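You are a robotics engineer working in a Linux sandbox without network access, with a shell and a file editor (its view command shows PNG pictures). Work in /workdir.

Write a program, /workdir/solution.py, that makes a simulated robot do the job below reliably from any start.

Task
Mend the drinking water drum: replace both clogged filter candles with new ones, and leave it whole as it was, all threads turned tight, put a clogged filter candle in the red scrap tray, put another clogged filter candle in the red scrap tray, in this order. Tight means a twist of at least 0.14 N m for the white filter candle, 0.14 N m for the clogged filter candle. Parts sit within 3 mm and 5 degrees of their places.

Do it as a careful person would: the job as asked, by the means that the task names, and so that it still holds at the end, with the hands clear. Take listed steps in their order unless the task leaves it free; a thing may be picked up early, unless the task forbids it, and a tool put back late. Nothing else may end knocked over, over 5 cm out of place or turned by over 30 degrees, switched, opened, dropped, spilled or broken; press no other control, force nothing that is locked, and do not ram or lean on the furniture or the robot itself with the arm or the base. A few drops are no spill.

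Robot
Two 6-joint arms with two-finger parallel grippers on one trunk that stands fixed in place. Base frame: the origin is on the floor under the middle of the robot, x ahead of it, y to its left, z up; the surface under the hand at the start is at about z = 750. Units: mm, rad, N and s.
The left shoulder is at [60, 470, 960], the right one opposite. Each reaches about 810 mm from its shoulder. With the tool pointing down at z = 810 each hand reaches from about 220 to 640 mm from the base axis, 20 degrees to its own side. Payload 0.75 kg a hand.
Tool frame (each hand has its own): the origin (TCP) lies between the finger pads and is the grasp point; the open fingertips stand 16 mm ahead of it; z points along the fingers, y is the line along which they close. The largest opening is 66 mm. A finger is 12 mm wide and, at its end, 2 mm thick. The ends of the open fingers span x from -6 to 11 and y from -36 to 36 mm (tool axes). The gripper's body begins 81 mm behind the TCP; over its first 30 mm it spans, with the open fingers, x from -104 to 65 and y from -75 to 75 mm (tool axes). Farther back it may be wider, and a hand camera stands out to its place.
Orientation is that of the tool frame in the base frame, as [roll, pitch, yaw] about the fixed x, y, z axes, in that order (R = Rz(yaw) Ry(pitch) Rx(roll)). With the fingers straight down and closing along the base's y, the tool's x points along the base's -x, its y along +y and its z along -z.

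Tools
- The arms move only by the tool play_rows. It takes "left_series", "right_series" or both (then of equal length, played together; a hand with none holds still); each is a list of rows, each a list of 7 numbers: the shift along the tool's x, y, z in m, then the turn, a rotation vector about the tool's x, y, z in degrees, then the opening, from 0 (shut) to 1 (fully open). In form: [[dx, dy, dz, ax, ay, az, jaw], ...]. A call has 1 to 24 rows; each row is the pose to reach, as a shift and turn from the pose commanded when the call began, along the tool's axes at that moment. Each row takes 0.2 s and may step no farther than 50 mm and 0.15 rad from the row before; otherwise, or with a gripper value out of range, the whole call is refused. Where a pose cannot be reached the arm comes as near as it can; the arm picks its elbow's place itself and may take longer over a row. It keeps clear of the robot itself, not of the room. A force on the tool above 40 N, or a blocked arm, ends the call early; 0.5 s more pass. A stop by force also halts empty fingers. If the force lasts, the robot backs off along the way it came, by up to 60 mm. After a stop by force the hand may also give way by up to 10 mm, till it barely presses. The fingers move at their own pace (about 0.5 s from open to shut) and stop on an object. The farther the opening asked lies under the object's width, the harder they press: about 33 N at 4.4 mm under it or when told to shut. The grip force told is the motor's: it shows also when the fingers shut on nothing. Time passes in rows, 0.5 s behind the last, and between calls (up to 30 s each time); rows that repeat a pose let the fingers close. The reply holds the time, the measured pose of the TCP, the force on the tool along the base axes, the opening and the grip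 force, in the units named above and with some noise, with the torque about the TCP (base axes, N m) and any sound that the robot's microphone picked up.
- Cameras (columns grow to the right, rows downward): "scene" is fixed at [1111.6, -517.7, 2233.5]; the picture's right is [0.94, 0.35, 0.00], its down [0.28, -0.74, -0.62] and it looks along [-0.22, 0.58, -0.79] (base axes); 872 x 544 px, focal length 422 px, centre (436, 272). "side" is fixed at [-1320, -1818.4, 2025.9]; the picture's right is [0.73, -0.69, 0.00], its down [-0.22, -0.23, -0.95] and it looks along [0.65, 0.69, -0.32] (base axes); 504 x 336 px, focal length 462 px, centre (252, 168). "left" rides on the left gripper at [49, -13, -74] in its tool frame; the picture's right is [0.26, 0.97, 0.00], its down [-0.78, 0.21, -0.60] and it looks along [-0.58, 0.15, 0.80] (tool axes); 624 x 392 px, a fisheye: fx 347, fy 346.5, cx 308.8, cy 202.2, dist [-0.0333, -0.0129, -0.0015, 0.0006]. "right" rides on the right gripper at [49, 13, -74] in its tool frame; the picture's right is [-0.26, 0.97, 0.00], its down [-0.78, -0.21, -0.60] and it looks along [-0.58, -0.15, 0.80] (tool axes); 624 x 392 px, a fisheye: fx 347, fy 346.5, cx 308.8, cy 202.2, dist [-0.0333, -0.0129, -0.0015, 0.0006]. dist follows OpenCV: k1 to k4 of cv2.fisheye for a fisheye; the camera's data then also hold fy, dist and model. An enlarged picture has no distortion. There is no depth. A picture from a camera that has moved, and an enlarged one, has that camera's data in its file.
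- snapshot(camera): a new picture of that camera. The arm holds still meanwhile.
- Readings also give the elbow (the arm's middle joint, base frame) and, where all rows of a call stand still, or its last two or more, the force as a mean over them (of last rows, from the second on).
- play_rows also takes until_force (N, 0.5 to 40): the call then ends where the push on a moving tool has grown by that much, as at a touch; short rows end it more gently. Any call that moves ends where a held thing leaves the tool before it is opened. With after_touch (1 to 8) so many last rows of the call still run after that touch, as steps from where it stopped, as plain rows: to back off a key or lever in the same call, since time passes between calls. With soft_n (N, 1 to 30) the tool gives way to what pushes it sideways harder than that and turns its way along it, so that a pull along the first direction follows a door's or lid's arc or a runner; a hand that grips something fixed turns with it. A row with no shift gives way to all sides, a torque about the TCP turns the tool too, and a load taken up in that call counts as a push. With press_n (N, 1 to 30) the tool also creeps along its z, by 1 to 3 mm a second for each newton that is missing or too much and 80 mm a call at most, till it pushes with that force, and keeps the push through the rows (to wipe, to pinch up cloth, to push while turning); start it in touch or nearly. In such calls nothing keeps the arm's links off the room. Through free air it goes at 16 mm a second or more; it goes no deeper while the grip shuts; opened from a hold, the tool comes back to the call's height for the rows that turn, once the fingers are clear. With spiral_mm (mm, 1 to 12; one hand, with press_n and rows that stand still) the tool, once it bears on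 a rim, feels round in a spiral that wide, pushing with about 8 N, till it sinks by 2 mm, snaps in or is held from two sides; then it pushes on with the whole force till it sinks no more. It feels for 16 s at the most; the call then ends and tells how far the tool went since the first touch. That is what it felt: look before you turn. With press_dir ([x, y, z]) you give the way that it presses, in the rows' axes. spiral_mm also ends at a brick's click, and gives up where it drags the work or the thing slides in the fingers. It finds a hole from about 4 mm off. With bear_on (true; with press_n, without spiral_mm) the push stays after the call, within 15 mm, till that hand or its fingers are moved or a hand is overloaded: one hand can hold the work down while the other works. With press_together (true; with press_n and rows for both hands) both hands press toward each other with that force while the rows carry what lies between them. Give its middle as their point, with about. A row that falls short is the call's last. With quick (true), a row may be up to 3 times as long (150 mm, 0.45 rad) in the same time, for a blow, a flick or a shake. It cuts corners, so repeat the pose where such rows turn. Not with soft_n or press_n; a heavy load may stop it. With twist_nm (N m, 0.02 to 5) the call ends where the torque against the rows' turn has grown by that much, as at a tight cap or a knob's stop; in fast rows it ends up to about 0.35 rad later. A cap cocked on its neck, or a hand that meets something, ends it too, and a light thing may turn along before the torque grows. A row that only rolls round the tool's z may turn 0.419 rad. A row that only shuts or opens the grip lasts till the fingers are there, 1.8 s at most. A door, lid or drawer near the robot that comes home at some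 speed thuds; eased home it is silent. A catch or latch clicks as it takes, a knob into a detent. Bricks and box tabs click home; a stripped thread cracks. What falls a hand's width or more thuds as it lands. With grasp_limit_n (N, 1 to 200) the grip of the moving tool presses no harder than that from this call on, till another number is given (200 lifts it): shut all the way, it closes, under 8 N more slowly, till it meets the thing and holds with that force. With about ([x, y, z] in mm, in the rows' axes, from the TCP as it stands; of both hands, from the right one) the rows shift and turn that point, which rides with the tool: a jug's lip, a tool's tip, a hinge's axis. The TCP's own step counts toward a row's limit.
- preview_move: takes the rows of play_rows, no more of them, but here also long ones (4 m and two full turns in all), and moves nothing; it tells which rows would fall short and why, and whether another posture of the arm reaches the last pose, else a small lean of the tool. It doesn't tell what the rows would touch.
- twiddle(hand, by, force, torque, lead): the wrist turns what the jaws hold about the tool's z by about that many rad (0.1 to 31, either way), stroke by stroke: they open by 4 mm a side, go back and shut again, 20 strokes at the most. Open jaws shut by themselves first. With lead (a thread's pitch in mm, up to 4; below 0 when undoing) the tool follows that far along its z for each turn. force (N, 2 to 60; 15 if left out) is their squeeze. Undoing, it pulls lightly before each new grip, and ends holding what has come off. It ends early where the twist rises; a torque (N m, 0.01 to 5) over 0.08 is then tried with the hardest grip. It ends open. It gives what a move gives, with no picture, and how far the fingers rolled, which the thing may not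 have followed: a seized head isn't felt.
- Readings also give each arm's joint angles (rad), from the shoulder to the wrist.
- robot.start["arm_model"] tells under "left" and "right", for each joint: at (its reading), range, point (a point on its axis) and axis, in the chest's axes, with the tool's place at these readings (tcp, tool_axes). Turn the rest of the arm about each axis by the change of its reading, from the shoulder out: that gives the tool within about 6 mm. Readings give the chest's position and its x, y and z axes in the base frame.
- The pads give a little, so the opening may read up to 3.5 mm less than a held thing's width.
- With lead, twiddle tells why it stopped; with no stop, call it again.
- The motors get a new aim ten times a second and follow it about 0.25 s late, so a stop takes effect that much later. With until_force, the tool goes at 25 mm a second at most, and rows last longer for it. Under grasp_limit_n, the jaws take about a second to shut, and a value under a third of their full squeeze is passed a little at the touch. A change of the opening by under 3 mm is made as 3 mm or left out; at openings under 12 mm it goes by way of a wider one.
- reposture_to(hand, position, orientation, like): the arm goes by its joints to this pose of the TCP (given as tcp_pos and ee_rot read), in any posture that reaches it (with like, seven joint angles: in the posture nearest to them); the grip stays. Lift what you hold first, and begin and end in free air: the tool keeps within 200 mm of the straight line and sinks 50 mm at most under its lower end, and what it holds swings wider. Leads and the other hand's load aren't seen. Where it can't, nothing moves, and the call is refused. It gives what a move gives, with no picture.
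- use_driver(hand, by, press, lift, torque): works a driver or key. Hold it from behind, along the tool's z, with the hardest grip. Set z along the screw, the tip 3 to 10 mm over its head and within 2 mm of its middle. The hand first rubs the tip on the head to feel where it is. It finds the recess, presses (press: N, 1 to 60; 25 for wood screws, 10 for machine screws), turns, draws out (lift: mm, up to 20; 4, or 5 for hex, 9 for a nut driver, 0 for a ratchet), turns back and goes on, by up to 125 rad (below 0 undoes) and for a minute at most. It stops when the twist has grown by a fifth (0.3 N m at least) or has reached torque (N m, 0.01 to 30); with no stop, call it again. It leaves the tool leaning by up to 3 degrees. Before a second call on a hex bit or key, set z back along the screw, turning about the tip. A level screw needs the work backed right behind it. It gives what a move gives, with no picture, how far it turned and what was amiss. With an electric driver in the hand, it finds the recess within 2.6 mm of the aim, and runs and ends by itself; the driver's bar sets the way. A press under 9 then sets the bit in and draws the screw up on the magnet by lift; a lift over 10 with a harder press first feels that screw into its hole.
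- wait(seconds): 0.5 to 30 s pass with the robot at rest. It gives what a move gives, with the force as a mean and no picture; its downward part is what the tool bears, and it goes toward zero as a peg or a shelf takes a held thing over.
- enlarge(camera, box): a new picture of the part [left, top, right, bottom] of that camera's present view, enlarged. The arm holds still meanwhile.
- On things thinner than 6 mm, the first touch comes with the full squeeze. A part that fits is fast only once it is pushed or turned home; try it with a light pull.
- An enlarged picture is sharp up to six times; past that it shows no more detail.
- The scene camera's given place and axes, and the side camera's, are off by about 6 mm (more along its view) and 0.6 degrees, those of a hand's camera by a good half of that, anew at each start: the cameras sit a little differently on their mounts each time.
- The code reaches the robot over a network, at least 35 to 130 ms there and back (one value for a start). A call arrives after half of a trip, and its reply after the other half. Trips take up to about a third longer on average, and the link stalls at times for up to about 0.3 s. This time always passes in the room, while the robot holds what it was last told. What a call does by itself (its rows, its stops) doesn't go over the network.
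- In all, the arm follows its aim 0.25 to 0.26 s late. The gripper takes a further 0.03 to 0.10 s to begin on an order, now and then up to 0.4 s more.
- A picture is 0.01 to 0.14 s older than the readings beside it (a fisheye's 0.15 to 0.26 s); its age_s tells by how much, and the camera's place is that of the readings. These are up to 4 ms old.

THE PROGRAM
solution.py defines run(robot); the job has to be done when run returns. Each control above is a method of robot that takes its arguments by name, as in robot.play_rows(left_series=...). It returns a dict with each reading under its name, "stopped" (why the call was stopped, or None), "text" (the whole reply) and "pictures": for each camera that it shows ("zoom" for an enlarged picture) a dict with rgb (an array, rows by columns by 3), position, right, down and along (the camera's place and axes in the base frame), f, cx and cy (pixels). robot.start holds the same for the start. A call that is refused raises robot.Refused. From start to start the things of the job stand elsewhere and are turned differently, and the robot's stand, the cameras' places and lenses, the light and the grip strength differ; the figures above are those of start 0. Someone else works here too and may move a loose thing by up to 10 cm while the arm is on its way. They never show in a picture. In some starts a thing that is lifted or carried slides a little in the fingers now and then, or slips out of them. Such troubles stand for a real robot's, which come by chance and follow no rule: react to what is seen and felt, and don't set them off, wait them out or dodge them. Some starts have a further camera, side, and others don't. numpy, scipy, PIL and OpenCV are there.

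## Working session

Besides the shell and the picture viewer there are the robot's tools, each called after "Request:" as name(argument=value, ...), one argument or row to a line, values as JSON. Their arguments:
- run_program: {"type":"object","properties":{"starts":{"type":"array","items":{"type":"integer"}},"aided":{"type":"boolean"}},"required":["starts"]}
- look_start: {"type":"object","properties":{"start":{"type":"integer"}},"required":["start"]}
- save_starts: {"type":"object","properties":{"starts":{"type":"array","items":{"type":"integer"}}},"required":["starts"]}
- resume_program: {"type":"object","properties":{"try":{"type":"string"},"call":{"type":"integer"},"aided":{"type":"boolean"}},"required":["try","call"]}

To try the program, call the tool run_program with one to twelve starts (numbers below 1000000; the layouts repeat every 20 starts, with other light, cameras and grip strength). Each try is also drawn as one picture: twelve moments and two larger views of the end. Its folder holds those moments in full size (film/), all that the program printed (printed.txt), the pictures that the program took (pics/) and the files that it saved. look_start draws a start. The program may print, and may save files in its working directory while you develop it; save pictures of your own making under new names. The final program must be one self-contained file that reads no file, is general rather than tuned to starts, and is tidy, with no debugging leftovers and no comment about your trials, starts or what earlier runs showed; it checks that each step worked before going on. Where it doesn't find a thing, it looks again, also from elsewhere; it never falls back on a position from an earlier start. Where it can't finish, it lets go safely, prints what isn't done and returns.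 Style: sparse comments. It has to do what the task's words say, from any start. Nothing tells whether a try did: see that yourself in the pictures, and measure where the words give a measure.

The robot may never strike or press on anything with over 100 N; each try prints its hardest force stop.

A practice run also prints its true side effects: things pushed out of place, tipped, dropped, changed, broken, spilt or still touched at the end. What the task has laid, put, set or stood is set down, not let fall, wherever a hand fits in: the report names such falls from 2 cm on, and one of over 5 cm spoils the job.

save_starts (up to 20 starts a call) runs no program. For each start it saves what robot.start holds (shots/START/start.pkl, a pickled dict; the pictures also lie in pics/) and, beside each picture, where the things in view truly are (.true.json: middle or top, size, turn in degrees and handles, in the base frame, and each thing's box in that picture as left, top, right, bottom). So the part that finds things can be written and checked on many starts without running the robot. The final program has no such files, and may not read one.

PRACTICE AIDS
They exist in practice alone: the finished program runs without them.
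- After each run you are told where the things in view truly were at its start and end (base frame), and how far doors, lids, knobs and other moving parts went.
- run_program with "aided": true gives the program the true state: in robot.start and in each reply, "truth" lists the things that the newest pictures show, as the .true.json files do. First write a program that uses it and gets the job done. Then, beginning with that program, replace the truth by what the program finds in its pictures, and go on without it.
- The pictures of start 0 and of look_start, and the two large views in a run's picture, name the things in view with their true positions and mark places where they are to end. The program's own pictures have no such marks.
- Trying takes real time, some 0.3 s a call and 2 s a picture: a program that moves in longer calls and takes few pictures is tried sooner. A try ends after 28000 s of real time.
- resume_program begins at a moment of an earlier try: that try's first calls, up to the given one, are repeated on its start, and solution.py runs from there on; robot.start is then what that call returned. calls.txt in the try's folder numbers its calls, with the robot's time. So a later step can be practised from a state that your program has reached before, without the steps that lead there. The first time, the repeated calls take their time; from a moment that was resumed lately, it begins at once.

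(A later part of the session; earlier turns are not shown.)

```bash
cd /workdir && cat src/kin.py src/things.py src/arm.py
```

```text
import contextlib
import itertools

import cv2
import numpy as np
from scipy.ndimage import gaussian_filter1d
from scipy.spatial.transform import Rotation

X, Y, Z = np.eye(3)
norm = np.linalg.norm
rad = np.radians


class Trouble(Exception):
    pass


class OutOfReach(Trouble):
    pass


def unit(v):
    v = np.asarray(v, float)
    return v / (norm(v, axis=-1, keepdims=True) + 1e-12)


def rot(v):
    return cv2.Rodrigues(np.asarray(v, float))[0]


def rotvec(R):
    return Rotation.from_matrix(R[:3, :3]).as_rotvec()


def pose(p=(0, 0, 0), R=np.eye(3)):
    T = np.eye(4)
    T[:3, :3], T[:3, 3] = R, p
    return T


def inv(T):
    return pose(-T[:3, :3].T @ T[:3, 3], T[:3, :3].T)


def apply(T, points):
    return np.asarray(points, float) @ T[:3, :3].T + T[:3, 3]


def gap(A, B):
    """Shift and turn that take pose A to pose B, in base axes."""
    return np.r_[B[:3, 3] - A[:3, 3], rotvec(B[:3, :3] @ A[:3, :3].T)]


def nudged(T, d):
    return pose(T[:3, 3] + d[:3], rot(d[3:]) @ T[:3, :3])


def shifted(T, d):
    return pose(T[:3, 3] + d, T[:3, :3])


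def backed(T, distance):
    return shifted(T, -distance * T[:3, 2])


def heading(angle):
    return np.array([np.cos(angle), np.sin(angle), 0.0])


def bearing(v):
    return np.arctan2(v[1], v[0])


def downward(azimuth, lean=0.0, roll=0.0):
    """Axes with z down, leant out toward the azimuth; at roll 0, x lies on the near side."""
    return rot(azimuth * Z) @ rot((np.pi - lean) * Y) @ rot(roll * Z)


class Chain:
    """An arm's kinematics: waist, shoulder, elbow and a wrist whose three axes meet."""

    def __init__(self, start, side):
        model = start['arm_model'][side]
        self.live = [i for i, a in enumerate(model['axis']) if norm(a) > 0.5]
        self.limits = np.array(model['range'])[self.live].T
        upright, axes, points = np.eye(4), [], []
        for i in self.live:
            axis, point = unit(model['axis'][i]), np.array(model['point'][i])
            axes.append(upright[:3, :3] @ axis)
            points.append(apply(upright, point))
            turn = rot(-model['at'][i] * axis)
            upright = upright @ pose(point - turn @ point, turn)
        self.sign = np.sign(np.sum(axes, axis=1))
        self.shoulder = points[1] + start['chest position']
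        upper = points[2] - points[1]
        self.crank = np.arctan2(upper[0], upper[2])
        self.links = norm(upper), norm(points[4] - points[2]), norm(apply(upright, model['tcp']) - points[4])

    def frames(self, q):
        """Poses of the elbow, the wrist and the tool."""
        a = q * self.sign
        R = rot(a[0] * Z) @ rot((a[1] + self.crank) * Y)
        elbow = pose(self.shoulder + self.links[0] * R[:, 2], R @ rot((a[2] - self.crank) * Y))
        wrist = elbow @ pose(self.links[1] * Z, rot(a[3] * Z) @ rot(a[4] * Y))
        return elbow, wrist, wrist @ pose(self.links[2] * Z, rot(a[5] * Z))

    def fk(self, q):
        return self.frames(q)[2]

    def stretch(self, T):
        """How many mm the wrist could go farther out."""
        return sum(self.links[:2]) - norm(backed(T, self.links[2])[:3, 3] - self.shoulder)

    def ik(self, T):
        """The postures with the elbow up that give this pose, whatever the joints' limits."""
        upper, fore, hand = self.links
        d = backed(T, hand)[:3, 3] - self.shoulder
        span = norm(d)
        if not 100 < span < upper + fore:
            return []
        rise = np.arccos((upper ** 2 + span ** 2 - fore ** 2) / (2 * upper * span))
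        bend = np.arccos((span ** 2 - upper ** 2 - fore ** 2) / (2 * upper * fore))
        a = [bearing(d), np.arccos(d[2] / span) - rise - self.crank, bend + self.crank]
        M = (rot(a[0] * Z) @ rot((a[1] + a[2]) * Y)).T @ T[:3, :3]
        return [self.sign * np.r_[a, bearing(s * M[:, 2]), s * np.arccos(np.clip(M[2, 2], -1, 1)),
                                  np.arctan2(s * M[2, 1], -s * M[2, 0])] for s in (1, -1)]


BOARD = 759.0
PLAIN, BLUE, RED, DARK = range(4)


def box_distance(points, low, high):
    d = np.maximum(low - points, points - high)
    return norm(np.maximum(d, 0), axis=1) + np.minimum(d.max(1), 0)


def tube_distance(points, inner, outer, height):
    return box_distance(np.c_[norm(points[:, :2], axis=1), points[:, 2]], (inner or -outer, 0), (outer, height))


def stroke(points, along, outward, tint):
    """Rows of an outline: a point, the step to the next one, the way outward and the tint inside."""
    return np.c_[points, np.broadcast_to(along, points.shape), np.broadcast_to(outward, points.shape),
                 np.full(len(points), tint)]


def moved(T, outline):
    R = T[:3, :3].T
    return np.c_[apply(T, outline[:, :3]), outline[:, 3:6] @ R, outline[:, 6:9] @ R, outline[:, 9]]


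def ring(z, r, tint=PLAIN, slope=(0, 1)):
    angles = np.linspace(0, 2 * np.pi, 240, endpoint=False)
    out = np.c_[np.cos(angles), np.sin(angles), 0 * angles]
    return stroke(r * out + z * Z, np.cross(Z, out) * r * angles[1], slope[0] * Z + slope[1] * out, tint)


def turned(profile, eye, tint=PLAIN):
    """The outline of a convex turned body with these corners (z, radius), as seen from the eye."""
    corners = np.array([(profile[0][0], 0), *profile, (profile[-1][0], 0)], float)
    normals = unit(np.diff(corners, axis=0)[:, ::-1] * (-1, 1))
    parts = []
    for k, ((z, r), end) in enumerate(zip(corners[1:-1], corners[2:])):
        rim = ring(z, r, tint, normals[k] + normals[k + 1])
        facing = [np.sum(ring(z, r, tint, n)[:, 6:9] * (eye - rim[:, :3]), axis=1) > 0 for n in normals[k:k + 2]]
        parts.append(rim[facing[0] != facing[1]])
        nz, nr = normals[k + 1]
        cosine = (r * nr - nz * (eye[2] - z)) / (nr * norm(eye[:2]) + 1e-9)
        for sign in (1, -1) if abs(cosine) < 1 else ():
            out = heading(bearing(eye) + sign * np.arccos(cosine))
            line = np.linspace(r * out + z * Z, end[1] * out + end[0] * Z, int(norm(end - (z, r))) + 2)
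            parts.append(stroke(line[1:], line[1] - line[0], nr * out + nz * Z, tint))
    return np.vstack(parts)


def behind(points, eye, low, high, radius):
    """Which points an upright cylinder hides."""
    d = eye - points
    a, b = np.sort(np.clip((np.array([[low], [high]]) - points[:, 2]) / (d[:, 2] + 1e-9), 0, 1), axis=0)
    t = np.clip(-np.sum(points[:, :2] * d[:, :2], axis=1) / (np.sum(d[:, :2] ** 2, axis=1) + 1e-9), a, b)
    return (b > a) & (norm(points[:, :2] + t[:, None] * d[:, :2], axis=1) < radius)


def loose(shift, turn, lift=None, spin=None):
    """A spread of so many mm and degrees; along and about the upright they may differ."""
    return np.diag([shift, shift, shift if lift is None else lift, *rad([turn, turn, turn if spin is None else spin])])


class Thing:
    """Its distance, hides and outline work in its own frame T."""

    LEVELS, SPREAD = [BOARD], loose(4, 0.5, 1.5, 2)

    def __init__(self, T):
        self.T, self.lost = T, True

    @property
    def p(self):
        return self.T[:3, 3]

    @property
    def middle(self):
        return apply(self.T, self.MIDDLE)

    def hides(self, points, eye):
        return np.zeros(len(points), bool)

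    def resting(self):
        """The nearest pose in which it stands level."""
        height = min(self.LEVELS, key=lambda z: abs(z - self.p[2]))
        return pose((*self.middle[:2], height), rot(bearing(self.T[:3, 0]) * Z))

    def guesses(self, view):
        steps = range(-210, 211, 70)
        return [pose((self.p[0] + x, self.p[1] + y, z), self.resting()[:3, :3])
                for x, y, z in itertools.product(steps, steps, self.LEVELS)]

    def admits(self, fit):
        return True


class Block(Thing):
    def __init__(self, T, low, high):
        self.T, self.lost, self.low, self.high = T, False, low, high

    def distance(self, points):
        return box_distance(points, self.low, self.high)


class Candle(Thing):
    """Its frame lies on its top, with z toward the stem."""

    LENGTH, GRIP, MIDDLE, SPREAD = 127.0, 45.0, 60.0 * Z, loose(3, 2)
    THREAD, PITCH = 8 * np.pi, 1.75
    BODY = [(0.5, 5.0), (2.5, 14.2), (8.4, 20.9), (17.4, 23.5), (101.5, 23.5)]
    COLLAR = [(101.5, 25.9), (114.5, 25.9)]
    BALLS = np.array([(0, 0, 22, 24), (0, 0, 48, 24), (0, 0, 74, 24), (0, 0, 100, 25), (0, 0, 119, 8)])

    def __init__(self, new):
        super().__init__(np.eye(4))
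        self.new, self.name = new, 'new candle' if new else 'clogged candle'
        self.undone = 0.0

    @staticmethod
    def at(middle, azimuth, lean):
        return backed(pose(middle, downward(azimuth, lean)), Candle.MIDDLE[2])

    def distance(self, points):
        return tube_distance(points, 0, 25, self.LENGTH)

    def hides(self, points, eye):
        return behind(points, eye, 17.4, 101.5, 23.3) | behind(points, eye, 102, 114, 25.4)

    def outline(self, eye):
        body, foot = turned(self.BODY, eye), ring(*self.BODY[-1], BLUE, (-1, -0.01))
        return np.vstack([body[body[:, 2] < 100.5], foot, turned(self.COLLAR, eye, BLUE)])

    def resting(self):
        return self.T

    def guesses(self, view):
        axes = [downward(0)] + [downward(a, np.pi / 2) for a in rad(np.arange(0, 360, 15))]
        return [backed(pose(p, R), 108) for p in view.blobs(BLUE, BOARD + 24) for R in axes]

    def admits(self, fit):
        colours = fit.view.sample(apply(fit.T, np.outer(range(15, 80, 4), Z))[None])[0][0]
        red, _, blue = colours[np.argsort(-colours.sum(1))[:6]].mean(0) + 5
        rivals = [t for t in fit.view.others if isinstance(t, Candle) and t is not self and not t.lost]
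        return ((np.log(red / blue) < 0.45) == self.new and fit.share(BLUE) > 0.3
                and all(norm(t.middle - apply(fit.T, self.MIDDLE)) > 35 for t in rivals))


class Lid(Thing):
    name = 'lid'
    RADIUS, EDGE, GRIP, MIDDLE, LEVELS = 114.0, 11.2, 31.0, 10.0 * Z, [BOARD, BOARD + 150]
    KNOB = [(31.9, 15.6), (42.4, 15.6), (43.9, 14.0)]
    BALLS = np.c_[ring(8, RADIUS - 8)[::10, :3], np.full(24, 8)]

    def distance(self, points):
        return np.minimum(tube_distance(points, 0, self.RADIUS, 22), tube_distance(points, 0, 16, 44))

    def hides(self, points, eye):
        return behind(points, eye, 0, self.EDGE - 1, self.RADIUS - 2) | behind(points, eye, 9, 20, 60)

    def outline(self, eye):
        return np.vstack([ring(self.EDGE, self.RADIUS), turned(self.KNOB, eye, DARK)])

    def admits(self, fit):
        return fit.share(DARK) > 0.4


class Drum(Thing):
    name = 'drum'
    RADIUS, BORE, HEIGHT, FLOOR, GRIP, MIDDLE = 113.3, 108.5, 158.0, 26.0, Candle.GRIP, 158.0 * Z

    def __init__(self, T, candles):
        super().__init__(T)
        self.candles = list(candles)

    def seat(self, k):
        """The pose of the candle in a socket; for an empty one, of a candle that is screwed home."""
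        candle = self.candles[k]
        rise = np.clip(candle.undone, 0, candle.THREAD) / (2 * np.pi) * candle.PITCH if candle else 0
        return pose((100 * k - 50, 0, 153.5 + rise), downward(0))

    def parts(self):
        return [(candle, self.seat(k)) for k, candle in enumerate(self.candles) if candle]

    def distance(self, points):
        return np.min([tube_distance(points, self.BORE, self.RADIUS, self.HEIGHT),
                       tube_distance(points, 0, self.RADIUS, self.FLOOR),
                       *(candle.distance(apply(inv(T), points)) for candle, T in self.parts())], axis=0)

    def hides(self, points, eye):
        d = eye - points
        mouth = points + d * ((self.HEIGHT - points[:, 2]) / d[:, 2])[:, None]
        inside = norm(points[:, :2], axis=1) < self.BORE - 1
        hidden = np.where(inside, (points[:, 2] < self.HEIGHT) & (norm(mouth[:, :2], axis=1) > self.BORE - 1),
                          behind(points, eye, 0, self.HEIGHT - 0.5, self.RADIUS))
        for candle, T in self.parts():
            hidden |= candle.hides(apply(inv(T), points), apply(inv(T), eye))
        return hidden

    def outline(self, eye):
        candles = [moved(T, candle.outline(apply(inv(T), eye))) for candle, T in self.parts()]
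        return np.vstack([ring(self.HEIGHT, self.RADIUS), ring(self.HEIGHT, self.BORE), *candles])

    def guesses(self, view):
        places = view.scan(self, super().guesses(view))[:2]
        return [T @ pose(R=rot(a * Z)) for T in places for a in rad(np.arange(-84, 90, 6))]

    def admits(self, fit):
        return fit.share(BLUE) > 0.25


class Tray(Thing):
    name = 'red scrap tray'
    HALF, HEIGHT, FLOOR, MIDDLE = np.array([84.4, 108.3]), 55.0, 4.0, 55.0 * Z

    def distance(self, points):
        wall = abs(box_distance(points[:, :2], 2 - self.HALF, self.HALF - 2)) - 2
        return box_distance(np.c_[wall, points[:, 2]], (-200, -200), (0, self.HEIGHT))

    def outline(self, eye):
        parts = []
        for out in (X, Y, -X, -Y):
            along, side = np.cross(Z, out), out * np.r_[self.HALF, 0]
            half = abs(along[:2]) @ self.HALF - 22
            height, outward = (3, out - Z) if (eye - side) @ out > 0 else (self.HEIGHT, out + Z)
            parts.append(stroke(side + height * Z + np.outer(np.arange(-half, half), along), along, outward, RED))
        return np.vstack(parts)

    def guesses(self, view):
        spots = view.blobs(RED, BOARD + 30)[:3]
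        return super().guesses(view) + [pose(p - 30 * Z, rot(a * Z)) for p in spots for a in rad(np.arange(-90, 90, 10))]


class Arm:
    """One arm, moved by its true joint angles: the readings, their offsets and the gears' slack."""

    SLACK = rad([0.1, 0, 0, 0.26, 0, 0.7])
    # Likely errors of the joints' zeros, of the camera's place and turn on the hand, and of the arm's stand.
    ERROR = np.r_[rad([1.5, 0.8, 1.2, 3.2, 2, 2.4]), np.full(3, 2.5), np.full(3, rad(0.3)), 3, 3, 1]
    STIFFNESS = 210.0
    FINGER = np.array([(7, -1, 17), (-7, -1, 17), (7, 4, 17), (-7, 4, 17), (14, 34, -25), (18, 45, -50),
                       (-16, -1, -60), (16, 2, -60), (20, 60, -70), (-16, -1, -81)])

    def __init__(self, room, side):
        self.room, self.robot, self.side = room, room.robot, side
        start = self.robot.start
        self.chain = Chain(start, side)
        self.error, self.slack = np.zeros(15), np.zeros(6)
        self.jaw, self.held, self.hold = 1.0, None, None
        # How far each joint comes to rest from its command, after rising and after falling.
        self.lag = rad([[-0.25, 0.2, -0.3, -0.15, -0.15, -0.4], [0.25, 2.0, 0.8, 0.15, 0.3, 0.4]])
        self.raw = self.command = np.array(start[side + '_joint angles'])[self.chain.live]
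        self.mount = inv(self.chain.fk(self.raw)) @ camera_pose(start['pictures'][side])
        self.read(start)

    def note(self, raw):
        self.slack, self.raw = np.clip(self.slack + self.raw - raw, -self.SLACK, self.SLACK), raw

    def read(self, reply):
        self.note(np.array(reply[self.side + '_joint angles'])[self.chain.live])
        self.width = reply[self.side + '_gripper_width']
        self.twist = np.dot(reply[self.side + '_ft_torque'], self.T[:3, 2])

    def camera(self, joints, error):
        return shifted(self.chain.fk(joints + error[:6]) @ nudged(self.mount, error[6:12]), (error - self.error)[12:])

    def correct(self, error):
        self.chain.shoulder = self.chain.shoulder + (error - self.error)[12:]
        self.error = error

    def view(self, picture, T):
        """A picture as taken with the tool at a pose."""
        fingers = [apply(T, (self.FINGER + self.width / 2 * Y) * (1, s, 1)) for s in (1, -1)]
        others = self.room.placed()
        if self.held:
            self.held.T = T @ self.hold
        return View(picture, T @ nudged(self.mount, self.error[6:12]), fingers, others)

    def look(self):
        picture = self.robot.snapshot(camera=self.side)['pictures'][self.side]
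        told = self.chain.ik(shifted(camera_pose(picture) @ inv(self.mount), self.error[12:]))
        self.note(next((q for q in told if abs(q - self.raw).max() < 0.02), self.raw))
        view = self.view(picture, self.T)
        view.arm, view.joints = self, self.raw + self.slack
        return view

    def hidden(self, thing, T):
        """The share of a thing's outline that would be out of sight with the tool at a pose."""
        view = self.view(self.robot.start['pictures'][self.side], T)
        return 1 - len(view.outline(thing, thing.T)[0]) / (len(view.outline(thing, thing.T, whole=True)[0]) + 1)

    def aim(self, point, distance, axes):
        """The tool's pose for a look at a point along the z of some axes, clear of the fingers."""
        camera = backed(pose(point, axes), distance) @ pose(R=rot(np.pi / 2 * Z) @ rot(rad(-14) * X))
        return camera @ inv(self.mount)

    @property
    def offset(self):
        return self.error[:6]

    @property
    def q(self):
        return self.raw + self.offset + self.slack

    @property
    def T(self):
        return self.chain.fk(self.q)

    def azimuth(self, p):
        return bearing(p - self.chain.shoulder)

    def postures(self, T, margin=0.06):
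        low, high = self.chain.limits + self.offset
        return [q for q in self.chain.ik(T) if (q > low + margin).all() and (q < high - margin).all()]

    def solve(self, T, near):
        """The posture for a pose that continues from a given one, or None."""
        return next((q for q in self.postures(T, 0.0) if abs(q - near)[3:].max() < 1.2), None)

    def line(self, goal, step, q=None):
        """Postures along the straight way to a pose, or None."""
        path = [self.q if q is None else q]
        start = self.chain.fk(path[0])
        d = gap(start, goal)
        n = int(max(1, np.ceil(norm(d[:3]) / step), np.ceil(norm(d[3:]) / 0.12)))
        for k in range(1, n + 1):
            path.append(self.solve(nudged(start, d * k / n), path[-1]))
            if path[-1] is None:
                return None
        return path[1:]

    def play(self, commands, touch=False, **options):
        """Plays joint commands as rows; tells whether they ran to their end."""
        fine = [self.command]
        for q in np.clip(commands, *(self.chain.limits + [[0.01], [-0.01]])):
            last = fine[-1]
            d, change = gap(self.chain.fk(last), self.chain.fk(q)), abs(q - last)
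            turn = change[5] / 0.41 if change[:5].max() < 1e-9 else max(change[5], norm(d[3:])) / 0.14
            n = int(np.ceil(max(1, norm(d[:3]) / 45, turn)))
            fine += [last + (q - last) * k / n for k in range(1, n + 1)]
        for i in range(1, len(fine), 24):
            base, rows, turn = inv(self.chain.fk(self.command)), [], np.zeros(3)
            for q in fine[i:i + 24]:
                D = base @ self.chain.fk(q)
                v = rotvec(D)
                turn = min((v + k * 2 * np.pi * unit(v) for k in (0, -1, 1)), key=lambda w: norm(w - turn))
                rows.append([*map(float, D[:3, 3] / 1000), *map(float, np.degrees(turn)), self.jaw])
            if not self.ended(self.robot.play_rows(**{self.side + '_series': rows}, **options), q, touch):
                return False
        return True

    def ended(self, reply, command, touch=False):
        """Takes in the reply to a move; a stop that was not looked for is trouble."""
        for arm in self.room.arms:
            arm.read(reply)
        self.command = self.raw if reply['stopped'] else command
        self.room.check_loads()
        if reply['stopped'] and not touch:
            raise Trouble(f'the {self.side} arm was stopped')
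        return not reply['stopped']

    def follow(self, path, touch=False):
        """Follows postures, each joint led by its slack and by what its friction holds it back."""
        first, last, way = self.raw, self.q, np.zeros(6)
        commands = [self.command]
        for q in path:
            moves = abs(q - last) > 0.0011
            way, last = np.where(moves, np.sign(q - last), way), np.where(moves, q, last)
            commands.append(np.where(way != 0, self.led(last, way), commands[-1]))
        self.play(commands[1:] + commands[-1:], touch)
        if not touch:
            self.learn(first, way)

    def led(self, q, way):
        return q - self.offset + way * self.SLACK - np.where(way > 0, *self.lag)

    def learn(self, first, way):
        lag = self.raw - self.command
        for j in np.flatnonzero(way):
            side = int(way[j] < 0)
            stirred = (self.raw[j] - first[j]) * way[j] > 0.001
            self.lag[side, j] = np.clip(lag[j] if stirred else lag[j] - way[j] * 0.001, -0.04, 0.07)
            self.lag[1 - side, j] = (min if side else max)(self.lag[1 - side, j], self.lag[side, j])

    def move(self, goal, step=25.0, within=None, touch=False):
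        """Goes straight to a pose, and corrects till it is within so many mm."""
        for _ in range(5 if within else 1):
            d = gap(self.T, goal)
            if within and norm(d[:3]) < within and norm(d[3:]) < within * 0.01:
                break
            path = self.line(goal, step)
            if path is None:
                raise Trouble(f'the {self.side} hand cannot reach its goal')
            self.follow(path, touch)

    def jump(self, q):
        """Goes to a posture by its joints, through free air."""
        first, way = self.raw, np.sign(q - self.q)
        command = np.clip(self.led(q, way), *(self.chain.limits + [[0.02], [-0.02]]))
        T, like = self.chain.fk(command), np.zeros(7)
        like[self.chain.live] = command
        try:
            reply = self.robot.reposture_to(
                hand=self.side, position=(T[:3, 3] - self.error[12:]).tolist(), like=like.tolist(),
                orientation=Rotation.from_matrix(T[:3, :3]).as_euler('xyz').tolist())
        except self.robot.Refused:
            if abs(q - self.q).max() < 0.3:
                raise Trouble(f'the {self.side} arm refuses its way')
            self.jump((self.q + q) / 2)
            return self.jump(q)
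        self.ended(reply, command)
        self.learn(first, way * (abs(self.raw - first) > 0.05))

    def grip(self, jaw):
        self.jaw = jaw
        self.play([self.command] * 2, touch=True)

    def roll(self, angle, step=0.41, **options):
        """Rolls the wrist to a reading."""
        angles = np.linspace(self.command[5], angle, int(abs(angle - self.command[5]) / step) + 2)[1:]
        return self.play([np.r_[self.command[:5], a] for a in angles], **options)

    def press(self, force):
        """Leans down on what the hand holds; with no force, lets shoulder and elbow rest."""
        elbow, _, tool = self.chain.frames(self.q)
        command = self.command.copy()
        for j, joint in ((1, self.chain.shoulder), (2, elbow[:3, 3])):
            lever = (tool[:3, 3] - joint) @ heading(self.azimuth(tool[:3, 3])) / 1000
            lead = force * lever / self.STIFFNESS - self.lag[0, j] if force else -self.lag[:, j].mean()
            command[j] = self.raw[j] + lead
        self.play([command] * 2, touch=True)

    def balls(self, q):
        """Balls that cover the forearm, the hand and its load: centres and radii."""
        elbow, wrist, tool = self.chain.frames(q)
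        half = (self.width if self.held else 66) / 2
        finger = (2, 1, 11, 5), (0, 3, -3, 9), (0, 6, -25, 15), (0, 8, -55, 24)
        hand = [(x, s * (half + y), z, r) for s in (1, -1) for x, y, z, r in finger]
        hand += [(0, y, -100, 27) for y in (-55, -20, 20, 55)]
        hand += [(0, 0, -145, 32), (*self.mount[:3, 3], 13), (-82, 0, -103, 28), (-45, 0, -120, 22)]
        if self.held:
            hand += list(np.c_[apply(self.hold, self.held.BALLS[:, :3]), self.held.BALLS[:, 3]])
        hand = np.array(hand, float)
        forearm = np.linspace(wrist[:3, 3], elbow[:3, 3], 6)
        return np.vstack([apply(tool, hand[:, :3]), forearm]), np.r_[hand[:, 3], np.full(6, 38)]
```

```bash
cd /workdir && cat src/vision.py src/room.py src/survey.py src/main.py
```

```text
def camera_pose(picture):
    axes = np.c_[picture['right'], picture['down'], picture['along']]
    return pose(picture['position'], Rotation.from_matrix(axes).as_matrix())


class View:
    """A picture, the place that it was taken from, and what is in the way."""

    def __init__(self, picture, T, screens=(), others=()):
        self.lens, self.T, self.others = picture, T, others
        self.rgb = cv2.GaussianBlur(picture['rgb'].astype(np.float32), (0, 0), 0.9)
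        self.open = np.pad(np.ones(np.subtract(self.rgb.shape[:2], 8), np.uint8), 4)
        for points in screens:
            cv2.fillConvexPoly(self.open, cv2.convexHull(self.pixels(points).astype(np.int32)), 0)

    @property
    def eye(self):
        return self.T[:3, 3]

    def bend(self, angle):
        """How far from the picture's centre a ray falls, in focal lengths."""
        if self.lens.get('model') != 'fisheye':
            return np.tan(np.minimum(angle, 1.5))
        return angle * np.polyval([*self.lens['dist'][::-1], 1], np.minimum(angle, 1.3) ** 2)

    def pixels(self, points):
        p, lens = apply(inv(self.T), points), self.lens
        r = norm(p[..., :2], axis=-1, keepdims=True) + 1e-9
        spot = p[..., :2] / r * self.bend(np.arctan2(r, p[..., 2:]))
        return spot * (lens['f'], lens.get('fy', lens['f'])) + (lens['cx'], lens['cy'])

    def rays(self, pixels):
        lens, angles = self.lens, np.linspace(0, 1.3, 200)
        spot = (np.asarray(pixels, float) - (lens['cx'], lens['cy'])) / (lens['f'], lens.get('fy', lens['f']))
        angle = np.interp(norm(spot, axis=-1, keepdims=True), self.bend(angles), angles)
        return np.concatenate([unit(spot) * np.sin(angle), np.cos(angle)], axis=-1) @ self.T[:3, :3].T

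    def sample(self, points):
        """The colours at a grid of points, and which of them are in sight."""
        at = self.pixels(points).astype(np.float32)
        return (cv2.remap(self.rgb, at, None, cv2.INTER_LINEAR, borderMode=cv2.BORDER_REPLICATE),
                cv2.remap(self.open, at, None, cv2.INTER_NEAREST) > 0)

    def spot(self, pixel, height):
        ray = self.rays(pixel)
        return self.eye + ray * (height - self.eye[2]) / min(ray[2], -0.1)

    def blobs(self, tint, height):
        """Where the largest patches of a tint lie, if they are at this height."""
        mask = (tinted(self.rgb, tint) > 0.5) * self.open
        _, _, stats, centres = cv2.connectedComponentsWithStats(cv2.dilate(mask, np.ones((7, 7))))
        return [self.spot(centres[k], height) for k in np.argsort(-stats[:, 4])[:8] if k and stats[k, 4] > 90]

    def outline(self, thing, T, whole=False):
        """Evenly spread points of a thing's outline in sight, a pixel's step outward at each, and the tints."""
        eye = apply(inv(T), self.eye)
        rows = thing.outline(eye)
        rows = moved(T, rows[~thing.hides(rows[:, :3], eye)])
        for other in () if whole else self.others:
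            if other is not thing and not other.lost:
                back = inv(other.T)
                rows = rows[~other.hides(apply(back, rows[:, :3]), apply(back, self.eye))]
        ray = rows[:, :3] - self.eye
        pixel = norm(ray, axis=1, keepdims=True) / self.lens['f']
        across = np.cross(rows[:, 3:6], unit(ray)) / pixel
        keep = np.diff(np.floor(np.cumsum(norm(across, axis=1)) / 5), prepend=0) > 0
        keep &= whole | self.sample(np.r_[rows[:, :3], [self.eye]][None])[1][0, :-1]
        across = unit(across) * np.sign(np.sum(across * rows[:, 6:9], axis=1, keepdims=True)) * pixel
        return rows[keep, :3], across[keep], rows[keep, 9]

    def edges(self, points, steps, tints, reach):
        """How clear an edge there is at each pixel across an outline, and its exact place."""
        s = np.arange(-reach - 3, reach + 4)
        aside = unit(np.cross(steps, points - self.eye)) * norm(steps, axis=1, keepdims=True)
        lines = points[:, None] + s[:, None] * steps[:, None]
        (a, _), (b, seen), (c, _) = (self.sample(lines + k * aside[:, None]) for k in (-1.5, 0, 1.5))
        line = (a + b + c) / 3
        slope = norm(line[:, 4:-2] - line[:, 2:-4], axis=2)
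        skew = norm(a - c, axis=2)[:, 3:-3] * 2 / 3
        contrast = np.maximum(slope - skew, 0) / (line[:, 3:-3].mean(2) + 70)
        clear = contrast ** 2 / (contrast ** 2 + 0.06 ** 2) * seen[:, 3:-3]
        for tint in (BLUE, RED):
            shade = tinted(line, tint)
            rise = np.maximum(shade[:, 1:-5], shade[:, :-6]) - np.minimum(shade[:, 5:-1], shade[:, 6:])
            clear[tints == tint] *= np.clip(0.3 + rise * 1.5, 0.3, 1)[tints == tint]
        before, after = np.roll(slope, 1, axis=1), np.roll(slope, -1, axis=1)
        clear[(slope <= before) | (slope < after)] = 0
        clear[:, [0, -1]] = 0
        return clear, s[3:-3] + np.clip((before - after) / (2 * (before + after - 2 * slope) - 1e-6), -0.5, 0.5)

    def match(self, thing, T, spread):
        """Fits a thing's outline near a pose; the columns of spread are its likely errors."""
        middle = pose(thing.MIDDLE)
        prior, x, fit = T @ middle, np.zeros(spread.shape[1]), Fit(self, thing, T)
        for widths in ((5, 3, 2, 1.3), (3, 2, 1.3), (1.3, 1)):
            points, steps, tints = self.outline(thing, fit.T)
            if len(points) < 12:
                return Fit(self, thing, T)
            normals = steps / np.sum(steps ** 2, axis=1, keepdims=True)
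            J = np.c_[normals, np.cross(points - apply(fit.T, thing.MIDDLE), normals)]
            A, rows = J @ spread, np.arange(len(points))
            reach = int(np.clip(3 * norm(A, axis=1).max(), 10, 70)) if widths[0] == 5 else 12
            clear, place = self.edges(points, steps, tints, reach)
            tries = np.random.default_rng(0).normal(size=(2000 if widths[0] == 5 else 1, len(x))) * 1.3
            tries[0] = 0
            for width in widths:
                mass, pull = (gaussian_filter1d(v, width, mode='constant') * width * 2.5 for v in (clear, clear * place))
                for _ in range(3):
                    at = np.clip(np.rint(tries @ A.T).astype(int) + reach, 0, 2 * reach)
                    score = np.minimum(mass[rows, at], 1).sum(1) - np.sum((x + tries) ** 2, axis=1)
                    best = np.argsort(-score)[:60]
                    m, p = mass[rows, at[best]] + 1e-9, pull[rows, at[best]]
                    weight = m / (m + 0.3) / 2
                    H = (A.T * weight[:, None]) @ A + np.eye(len(x))
                    tries = np.linalg.solve(H, ((weight * p / m) @ A - x)[..., None])[..., 0]
            x = x + tries[0]
            hits = np.minimum(m[0] * 1.2, 1)
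            fit = Fit(self, thing, nudged(prior, spread @ x) @ inv(middle), J.T * weight[0] @ J, hits, tints)
        return fit

    def track(self, thing, T, spread):
        """A fit near a pose, or farther off where that is clearly better."""
        fit = self.match(thing, T, spread)
        if fit.support < 0.72:
            far = self.match(thing, self.match(thing, T, 3 * spread).T, spread)
            if far.support > fit.support + 0.08:
                return far
        return fit

    def scan(self, thing, guesses, radius=40):
        """The likeliest poses of a thing within a level shift of some guesses."""
        slopes = cv2.Sobel(self.rgb, -1, 1, 0) + 1j * cv2.Sobel(self.rgb, -1, 0, 1)
        grain = np.sum(slopes ** 2, 2) / (np.sum(abs(slopes) ** 2, 2) + (0.2 * (self.rgb.mean(2) + 70)) ** 2) * self.open
        grain = cv2.GaussianBlur(np.dstack([grain.real, grain.imag]).astype(np.float32), (0, 0), 2.5)
        found = []
        for T in guesses:
            points, steps, _ = self.outline(thing, T, whole=True)
            if len(points) < 12:
                continue
            points, steps = (v[::len(points) // 50 + 1] for v in (points, steps))
            across = (self.pixels(points + steps) - self.pixels(points)) @ (1, 1j)
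            step = max(norm(steps, axis=1).mean() * 4, radius / 20)
            line = np.arange(-radius, radius + step, step)
            shifts = np.array(list(itertools.product(line, line, [0])))
            seen = cv2.remap(grain, self.pixels(points + shifts[:, None]).astype(np.float32), None, cv2.INTER_LINEAR)
            score = np.mean((seen @ (1, 1j) * np.exp(-2j * np.angle(across))).real, axis=1)
            found.append((score.max(), shifted(T, shifts[score.argmax()])))
        best = []
        for _, T in sorted(found, key=lambda f: -f[0]):
            if len(best) < 8 and all(norm(gap(T, B) * [1, 1, 0.3, 60, 60, 60]) > 15 for B in best):
                best.append(T)
        return best

    def find(self, thing, guesses, radius=40):
        """The best fit of a thing around some guesses, or None."""
        fits = [self.match(thing, T, loose(6, 3)) for T in self.scan(thing, guesses, radius)]
        return max((f for f in fits if f.sure and thing.admits(f)), key=lambda f: f.hits.sum() * f.support, default=None)


class Fit:
    def __init__(self, view, thing, T, information=np.zeros((6, 6)), hits=np.zeros(0), tints=np.zeros(0)):
        self.view, self.thing, self.T = view, thing, T
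        self.information, self.hits, self.tints = information, hits, tints
        self.support = hits.sum() / (len(hits) + 8)
        self.sure = self.support > 0.5

    def share(self, tint):
        return self.hits[self.tints == tint].sum() / (np.sum(self.tints == tint) + 2)


def tinted(rgb, tint):
    """How surely colours are of a tint, from 0 to 1."""
    r, g, b = np.moveaxis(np.log(rgb + 25), -1, 0)
    if tint == BLUE:
        return np.clip((b - r - 0.15) / 0.3, 0, 1)
    return np.clip((r - g - 1.5 * np.maximum(g - b, 0) - 0.15) / 0.3, 0, 1)


class Room:
    """What the arms have to keep clear of, and ways that do so."""

    PARKED = np.array([0.3, -0.45, 1.4, 0, 1.5, 0])

    def __init__(self, robot):
        self.robot = robot
        self.arms = self.left, self.right = Arm(self, 'left'), Arm(self, 'right')
        self.fixtures = [Block(np.eye(4), (-300, -700, 0), (200, 700, 835))]
        self.fixtures += [Block(pose(arm.chain.shoulder), (-100, -70, -200), (70, 70, 40)) for arm in self.arms]
        self.furniture = [Block(np.eye(4), (200, -900, 0), (1500, 900, 1000))]
        self.things = []
        self.dice, self.failures = np.random.default_rng(0), 0

    def holder(self, thing):
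        return next((arm for arm in self.arms if arm.held is thing), None)

    def other(self, arm):
        return self.right if arm is self.left else self.left

    def placed(self):
        """The loose things, the held ones at their present places."""
        for arm in self.arms:
            if arm.held:
                arm.held.T = arm.T @ arm.hold
        return list(self.things)

    def check_loads(self):
        for arm in self.arms:
            if arm.held and arm.width < arm.held.GRIP - 14:
                thing, arm.held = arm.held, None
                thing.T, thing.lost = arm.T @ arm.hold, True
                thing.T[2, 3] += BOARD + 25 - thing.middle[2]
                raise Trouble(f'the {thing.name} slipped out of the {arm.side} hand')

    def distances(self, points, skip=()):
        things = [t for t in self.fixtures + self.furniture + self.things if t not in skip and not self.holder(t)]
        return np.min([t.distance(apply(inv(t.T), points)) for t in things], axis=0)

    def gaps(self, arm, postures, skip=()):
        """How far each of an arm's balls is from anything, in each of these postures."""
        centres, radii = zip(*map(arm.balls, postures))
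        points = np.vstack(centres)
        d = np.minimum(points[:, 2] - BOARD, self.distances(points, skip))
        other = self.other(arm)
        if other not in skip:
            centres, sizes = other.balls(other.q)
            d = np.minimum(d, (norm(points[:, None] - centres, axis=2) - sizes).min(1))
        return d.reshape(len(postures), -1) - radii

    def rate(self, arm, poses, skip=(), least=-3):
        """The cost of going straight through these poses, and the posture to begin with."""
        best = np.inf, None
        stretch = min(arm.chain.stretch(T) for T in poses)
        for first in arm.postures(poses[0]) if stretch > 6 else ():
            path = [first]
            for T in poses[1:]:
                path += arm.line(T, 60, path[-1]) or [None]
                if path[-1] is None:
                    break
            else:
                bend = min(abs(q[4]) for q in path)
                limit = min(abs(q - arm.offset - arm.chain.limits).min() for q in path)
                gaps = self.gaps(arm, path, skip).min(0)
                if bend > 0.2 and limit > 0.05 and gaps.min() > least:
                    cost = 2 * np.sum(np.maximum(1 - gaps / 25, 0) ** 2) + 3 * max(1 - stretch / 35, 0) ** 2
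                    cost += 3 * max(1 - bend / 0.7, 0) ** 2 + max(1 - limit / 0.3, 0)
                    cost += 0.25 * abs(first[3]) + 0.05 * norm(first - arm.q) + 0.5 * (first[4] < 0)
                    best = min(best, (cost, first), key=lambda b: b[0])
        return best

    def whim(self):
        """A random cost, so that a step that has failed is tried another way."""
        return self.dice.random() * self.failures

    def choose(self, arm, options, skip=(), least=-3):
        """The best of some (cost, poses): the first posture and the poses."""
        best = np.inf, None
        for cost, poses in sorted(((cost + self.whim(), poses) for cost, poses in options), key=lambda o: o[0]):
            if cost < best[0]:
                extra, q = self.rate(arm, poses, skip, least)
                if cost + extra < best[0]:
                    best = cost + extra, (q, poses)
        if best[1] is None:
            raise OutOfReach(f'the {arm.side} hand has no room or reach')
        return best[1]

    def go(self, arm, q):
        """Takes an arm to a posture, by way of raised ones where something is in between."""
        def slack(route):
            """The clearance beyond what is wanted, which is less close to the two ends."""
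            path = np.vstack([np.linspace(a, b, int(abs(b - a).max() / 0.06) + 2) for a, b in zip([start] + route, route)])
            tcp, gaps = np.array([arm.chain.fk(v)[:3, 3] for v in path]), self.gaps(arm, path).min(1)
            wanted = np.minimum(*(gaps[k] - 3 + 0.3 * norm(tcp - tcp[k], axis=1) for k in (0, -1)))
            return np.min(gaps - np.minimum(wanted, 30))

        def raised(q, by):
            return np.clip(q - [0, by, 0, 0, 0, 0], *(arm.chain.limits + arm.offset + [[0.1], [-0.1]]))

        def drawn(q, by):
            return [v for v in [arm.solve(backed(arm.chain.fk(q), by * 250), q)] if v is not None]

        start, routes = arm.q, [[q]]
        for by in (0.2, 0.45):
            firsts, lasts = ([[], [raised(v, by)], drawn(v, by)] for v in (start, q))
            middles = [[], [raised((start + q) / 2, by)]]
            routes += [a + b + c + [q] for a, b, c in itertools.product(firsts, middles, lasts) if a or b or c]
        route = next((r for r in sorted(routes, key=len) if slack(r) >= 0), None) or max(routes, key=slack)
        if slack(route) < -15:
            raise Trouble(f'the {arm.side} hand has no free way')
        for a, b in zip([start] + route, route):
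            legs = int(np.max(abs(b - a) / [0.9, 0.9, 0.9, 1.4, 1.4, 3])) + 1
            for posture in np.linspace(a, b, legs + 1)[1:]:
                arm.jump(posture)

    def park(self, arm):
        if abs(arm.q - self.PARKED).max() > 0.15:
            self.go(arm, self.PARKED)


def calibrate(arms, fits):
    """Finds the arms' errors and the places of standing things that agree best with the pictures.

    Returns how badly each fit agrees with them.
    """
    things = list(dict.fromkeys(fit.thing for fit in fits))
    views = list(dict.fromkeys(fit.view for fit in fits))
    standing, weights = loose(100, 0.1, 0.7, 20), []
    for fit in fits:
        lever = np.eye(6)
        lever[:3, 3:] = np.cross(np.eye(3), apply(fit.T, fit.thing.MIDDLE) - fit.view.eye).T
        noise = lever @ loose(1.2, 0.2)
        values, vectors = np.linalg.eigh(fit.information @ np.linalg.inv(np.eye(6) + noise @ noise.T @ fit.information))
        weights.append(np.sqrt(np.maximum(values, 0))[:, None] * vectors.T)
    seen = [inv(fit.view.T) @ fit.T @ pose(fit.thing.MIDDLE) for fit in fits]

    def unpack(x):
        places = {t: nudged(t.resting(), standing @ d) for t, d in zip(things, x[30:].reshape(-1, 6))}
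        return dict(zip(arms, x[:30].reshape(2, 15) * Arm.ERROR)), places

    def misfits(x):
        errors, places = unpack(x)
        back = {view: view.T @ inv(view.arm.camera(view.joints, errors[view.arm])) for view in views}
        return np.array([w @ gap(f.view.T @ T, back[f.view] @ places[f.thing] @ pose(f.thing.MIDDLE))
                         for f, T, w in zip(fits, seen, weights)])

    x = np.r_[np.ravel([arm.error / Arm.ERROR for arm in arms]), np.zeros(6 * len(things))]
    for tolerance in (1e4, 300, 100, 30, 15):
        r = misfits(x)
        J = np.array([(misfits(x + 1e-3 * e) - r).ravel() * 1e3 for e in np.eye(len(x))])
        trust = np.repeat(1 / (1 + np.sum(r ** 2, axis=1) / tolerance), 6)
        x = x - np.linalg.solve(J * trust @ J.T + np.eye(len(x)), J * trust @ r.ravel() + x)
    r = np.sum(misfits(x) ** 2, axis=1)
    errors, places = unpack(x)
    for arm in arms:
        arm.correct(errors[arm])
    for thing in things:
        thing.T = places[thing]
    return r


class Bench(Room):
    """The things of the job, and the ways to find them and keep them in sight."""

    HELD = loose(3, 2.5)

    def __init__(self, robot):
        super().__init__(robot)
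        self.new, self.clogged = ([Candle(new), Candle(new)] for new in (True, False))
        self.lid = Lid(pose((self.left.chain.shoulder[0] + 400, 250, BOARD + 150)))
        self.tray = Tray(pose((self.right.chain.shoulder[0] + 400, -250, BOARD)))
        self.drum = Drum(np.eye(4), self.clogged)
        self.things = [self.lid, self.tray, self.drum, *self.new]
        self.board, self.calibrated = np.eye(4), False

    def track(self, view, thing, spread=None):
        """Brings a thing's pose up to date with a view; tells whether it was seen."""
        arm = self.holder(thing)
        if spread is None:
            spread = self.HELD if arm else thing.SPREAD
        fit = view.track(thing, thing.T if arm else thing.resting(), spread)
        if fit.sure:
            thing.T = fit.T
            if arm:
                arm.hold = inv(arm.T) @ fit.T
        return fit.sure

    def see(self, arm, *things, spread=None):
        view = arm.look()
        for thing in things:
            if not self.track(view, thing, spread):
                thing.lost = not self.holder(thing)
                raise Trouble(f'the {thing.name} was not seen at its place')

    def look_at(self, arm, thing, distance, aside=(0, 0, 0), swing=0.0):
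        point, options = thing.middle + aside, []
        for lean, turn, roll in itertools.product((0.15, 0.4, 0.65, 0.9), (0, -0.5, 0.5), (0, -1, 1)):
            T = arm.aim(point, distance, downward(arm.azimuth(point) + swing + turn, lean, roll))
            if arm.postures(T):
                options.append((lean + 0.3 * abs(turn) + 0.2 * abs(roll) + 4 * arm.hidden(thing, T), [T]))
        self.go(arm, self.choose(arm, options, least=30)[0])
        return arm.look()

    def seek(self, thing, view=None, distance=330):
        """Searches a view for a thing, then looks for it from more and more places, with either hand."""
        spots = [((0, 0, 0), 0), ((0, 0, 0), 0.9)] + [(200 * heading(a), 0) for a in rad([90, -90, 0, 180])]
        arms = sorted(self.arms, key=lambda arm: norm(thing.p - arm.chain.shoulder))
        fit = view and view.find(thing, thing.guesses(view))
        for arm, (aside, swing) in itertools.product(arms, spots):
            if fit:
                break
            self.park(self.other(arm))
            with contextlib.suppress(OutOfReach):
                view = self.look_at(arm, thing, distance + 70 * any(aside), aside, swing)
                fit = view.find(thing, thing.guesses(view))
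        if not fit:
            raise Trouble(f'the {thing.name} cannot be found')
        thing.T, thing.lost = fit.T, False
        if self.calibrated:
            self.track(fit.view, thing)
        return fit

    def viewpoints(self, arm, point, count=6):
        """Postures that look at a point and differ as much as they can."""
        postures = []
        for _ in range(4000):
            distance, lean, azimuth, roll = self.dice.uniform((230, 0, -np.pi, -np.pi), (330, 0.8, np.pi, np.pi))
            T = arm.aim(point, distance, downward(azimuth, lean, roll))
            postures += [q for q in arm.postures(T, 0.15) if q[4] > 0.4 and abs(q[3]) < 1.6
                         and arm.chain.stretch(T) > 15 and self.gaps(arm, [q]).min() > 60]
            if len(postures) >= 80:
                break
        chosen = postures[:1]
        while len(chosen) < min(count, len(postures)):
            chosen.append(max(postures, key=lambda q: min(norm((q - c) * [2, 2, 2, 1, 1.5, 0.6]) for c in chosen)))
        return sorted(chosen, key=lambda q: q[5])

    def lay_out(self):
        """Places the board by its candle holder, with the leaflet that stands on it."""
        self.new.sort(key=lambda candle: candle.p[1])
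        a, b = (candle.middle for candle in self.new)
        self.board = pose((*(a + b)[:2] / 2, BOARD), rot((bearing(b - a) - np.pi / 2) * Z))
        self.furniture = [Block(self.board, (-35, -80, 0), (35, 80, 16)),
                          Block(self.board @ pose((314, 0, 0), rot(rad(30) * Y)), (0, 74, -200), (200, 494, 305))]
        self.drum.T = pose((*self.lid.p[:2], BOARD), self.board[:3, :3] @ rot(np.pi / 2 * Z))

    def survey(self):
        """Finds the things, and learns the arms' errors from views of them."""
        for thing in self.things:
            thing.lost = True
        fits = [self.seek(self.lid, distance=400), self.seek(self.tray, distance=400)]
        for candle in self.new:
            candle.T = Candle.at(self.tray.middle - 100 * X, 0, 0)
            fits.append(self.seek(candle, fits[-1].view, 400))
        for candle in self.new:
            candle.T = Candle.at((*candle.middle[:2], BOARD + 71), 0, 0)
        self.lay_out()
        views = list(dict.fromkeys(fit.view for fit in fits))
        for arm, near, far, point in ((self.right, self.tray, self.lid, self.tray.middle - 40 * X),
                                      (self.left, self.lid, self.tray, self.lid.middle)):
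            self.park(self.other(arm))
            shots = []
            for q in self.viewpoints(arm, point):
                self.go(arm, q)
                shots.append((arm.look(), near))
            with contextlib.suppress(OutOfReach):
                shots.append((self.look_at(arm, far, 400), far))
            views += [view for view, _ in shots]
            fits += filter(None, (view.find(t, [shifted(t.resting(), h * Z) for h in (-15, 0, 15)], 80) for view, t in shots))
        for _ in range(2):
            calibrate(self.arms, fits)
            for view in views:
                view.T = view.arm.camera(view.joints, view.arm.error)
            fits = [view.match(t, t.T, loose(3, 0.7)) for view in views for t in (self.lid, self.tray, *self.new)]
            fits = [fit for fit in fits if fit.sure]
        agreeing = [fit for fit, misfit in zip(fits, calibrate(self.arms, fits)) if misfit < 30]
        for arm in self.arms:
            if len({fit.view for fit in agreeing if fit.view.arm is arm}) < 6:
                raise Trouble(f'the views of the {arm.side} hand do not agree')
        self.lay_out()
        self.calibrated = True


def run(robot):
    job = Job(robot)
    steps = [('find the things', job.survey), ('take the lid off', job.open_drum), ('find the sockets', job.find_sockets)]
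    for k, which in enumerate(('far', 'near')):
        steps += [(f'unscrew the {which} clogged candle', job.take_out, k),
                  ('lay it aside', job.lay_aside, job.clogged[k]),
                  (f'put a new candle in the {which} socket', job.put_in, k),
                  ('screw it tight', job.screw_home, k)]
    steps += [('put the lid back', job.close_drum),
              ('put a clogged candle in the tray', job.scrap, job.clogged[1]),
              ('put the other one in the tray', job.scrap, job.clogged[0]),
              ('take the hands clear', job.clear)]
    for k, (_, *step) in enumerate(steps):
        if not job.attempt(*step):
            job.let_go()
            print('Not done:', '; '.join(name for name, *_ in steps[k:]))
            return
    print('Done.')
```

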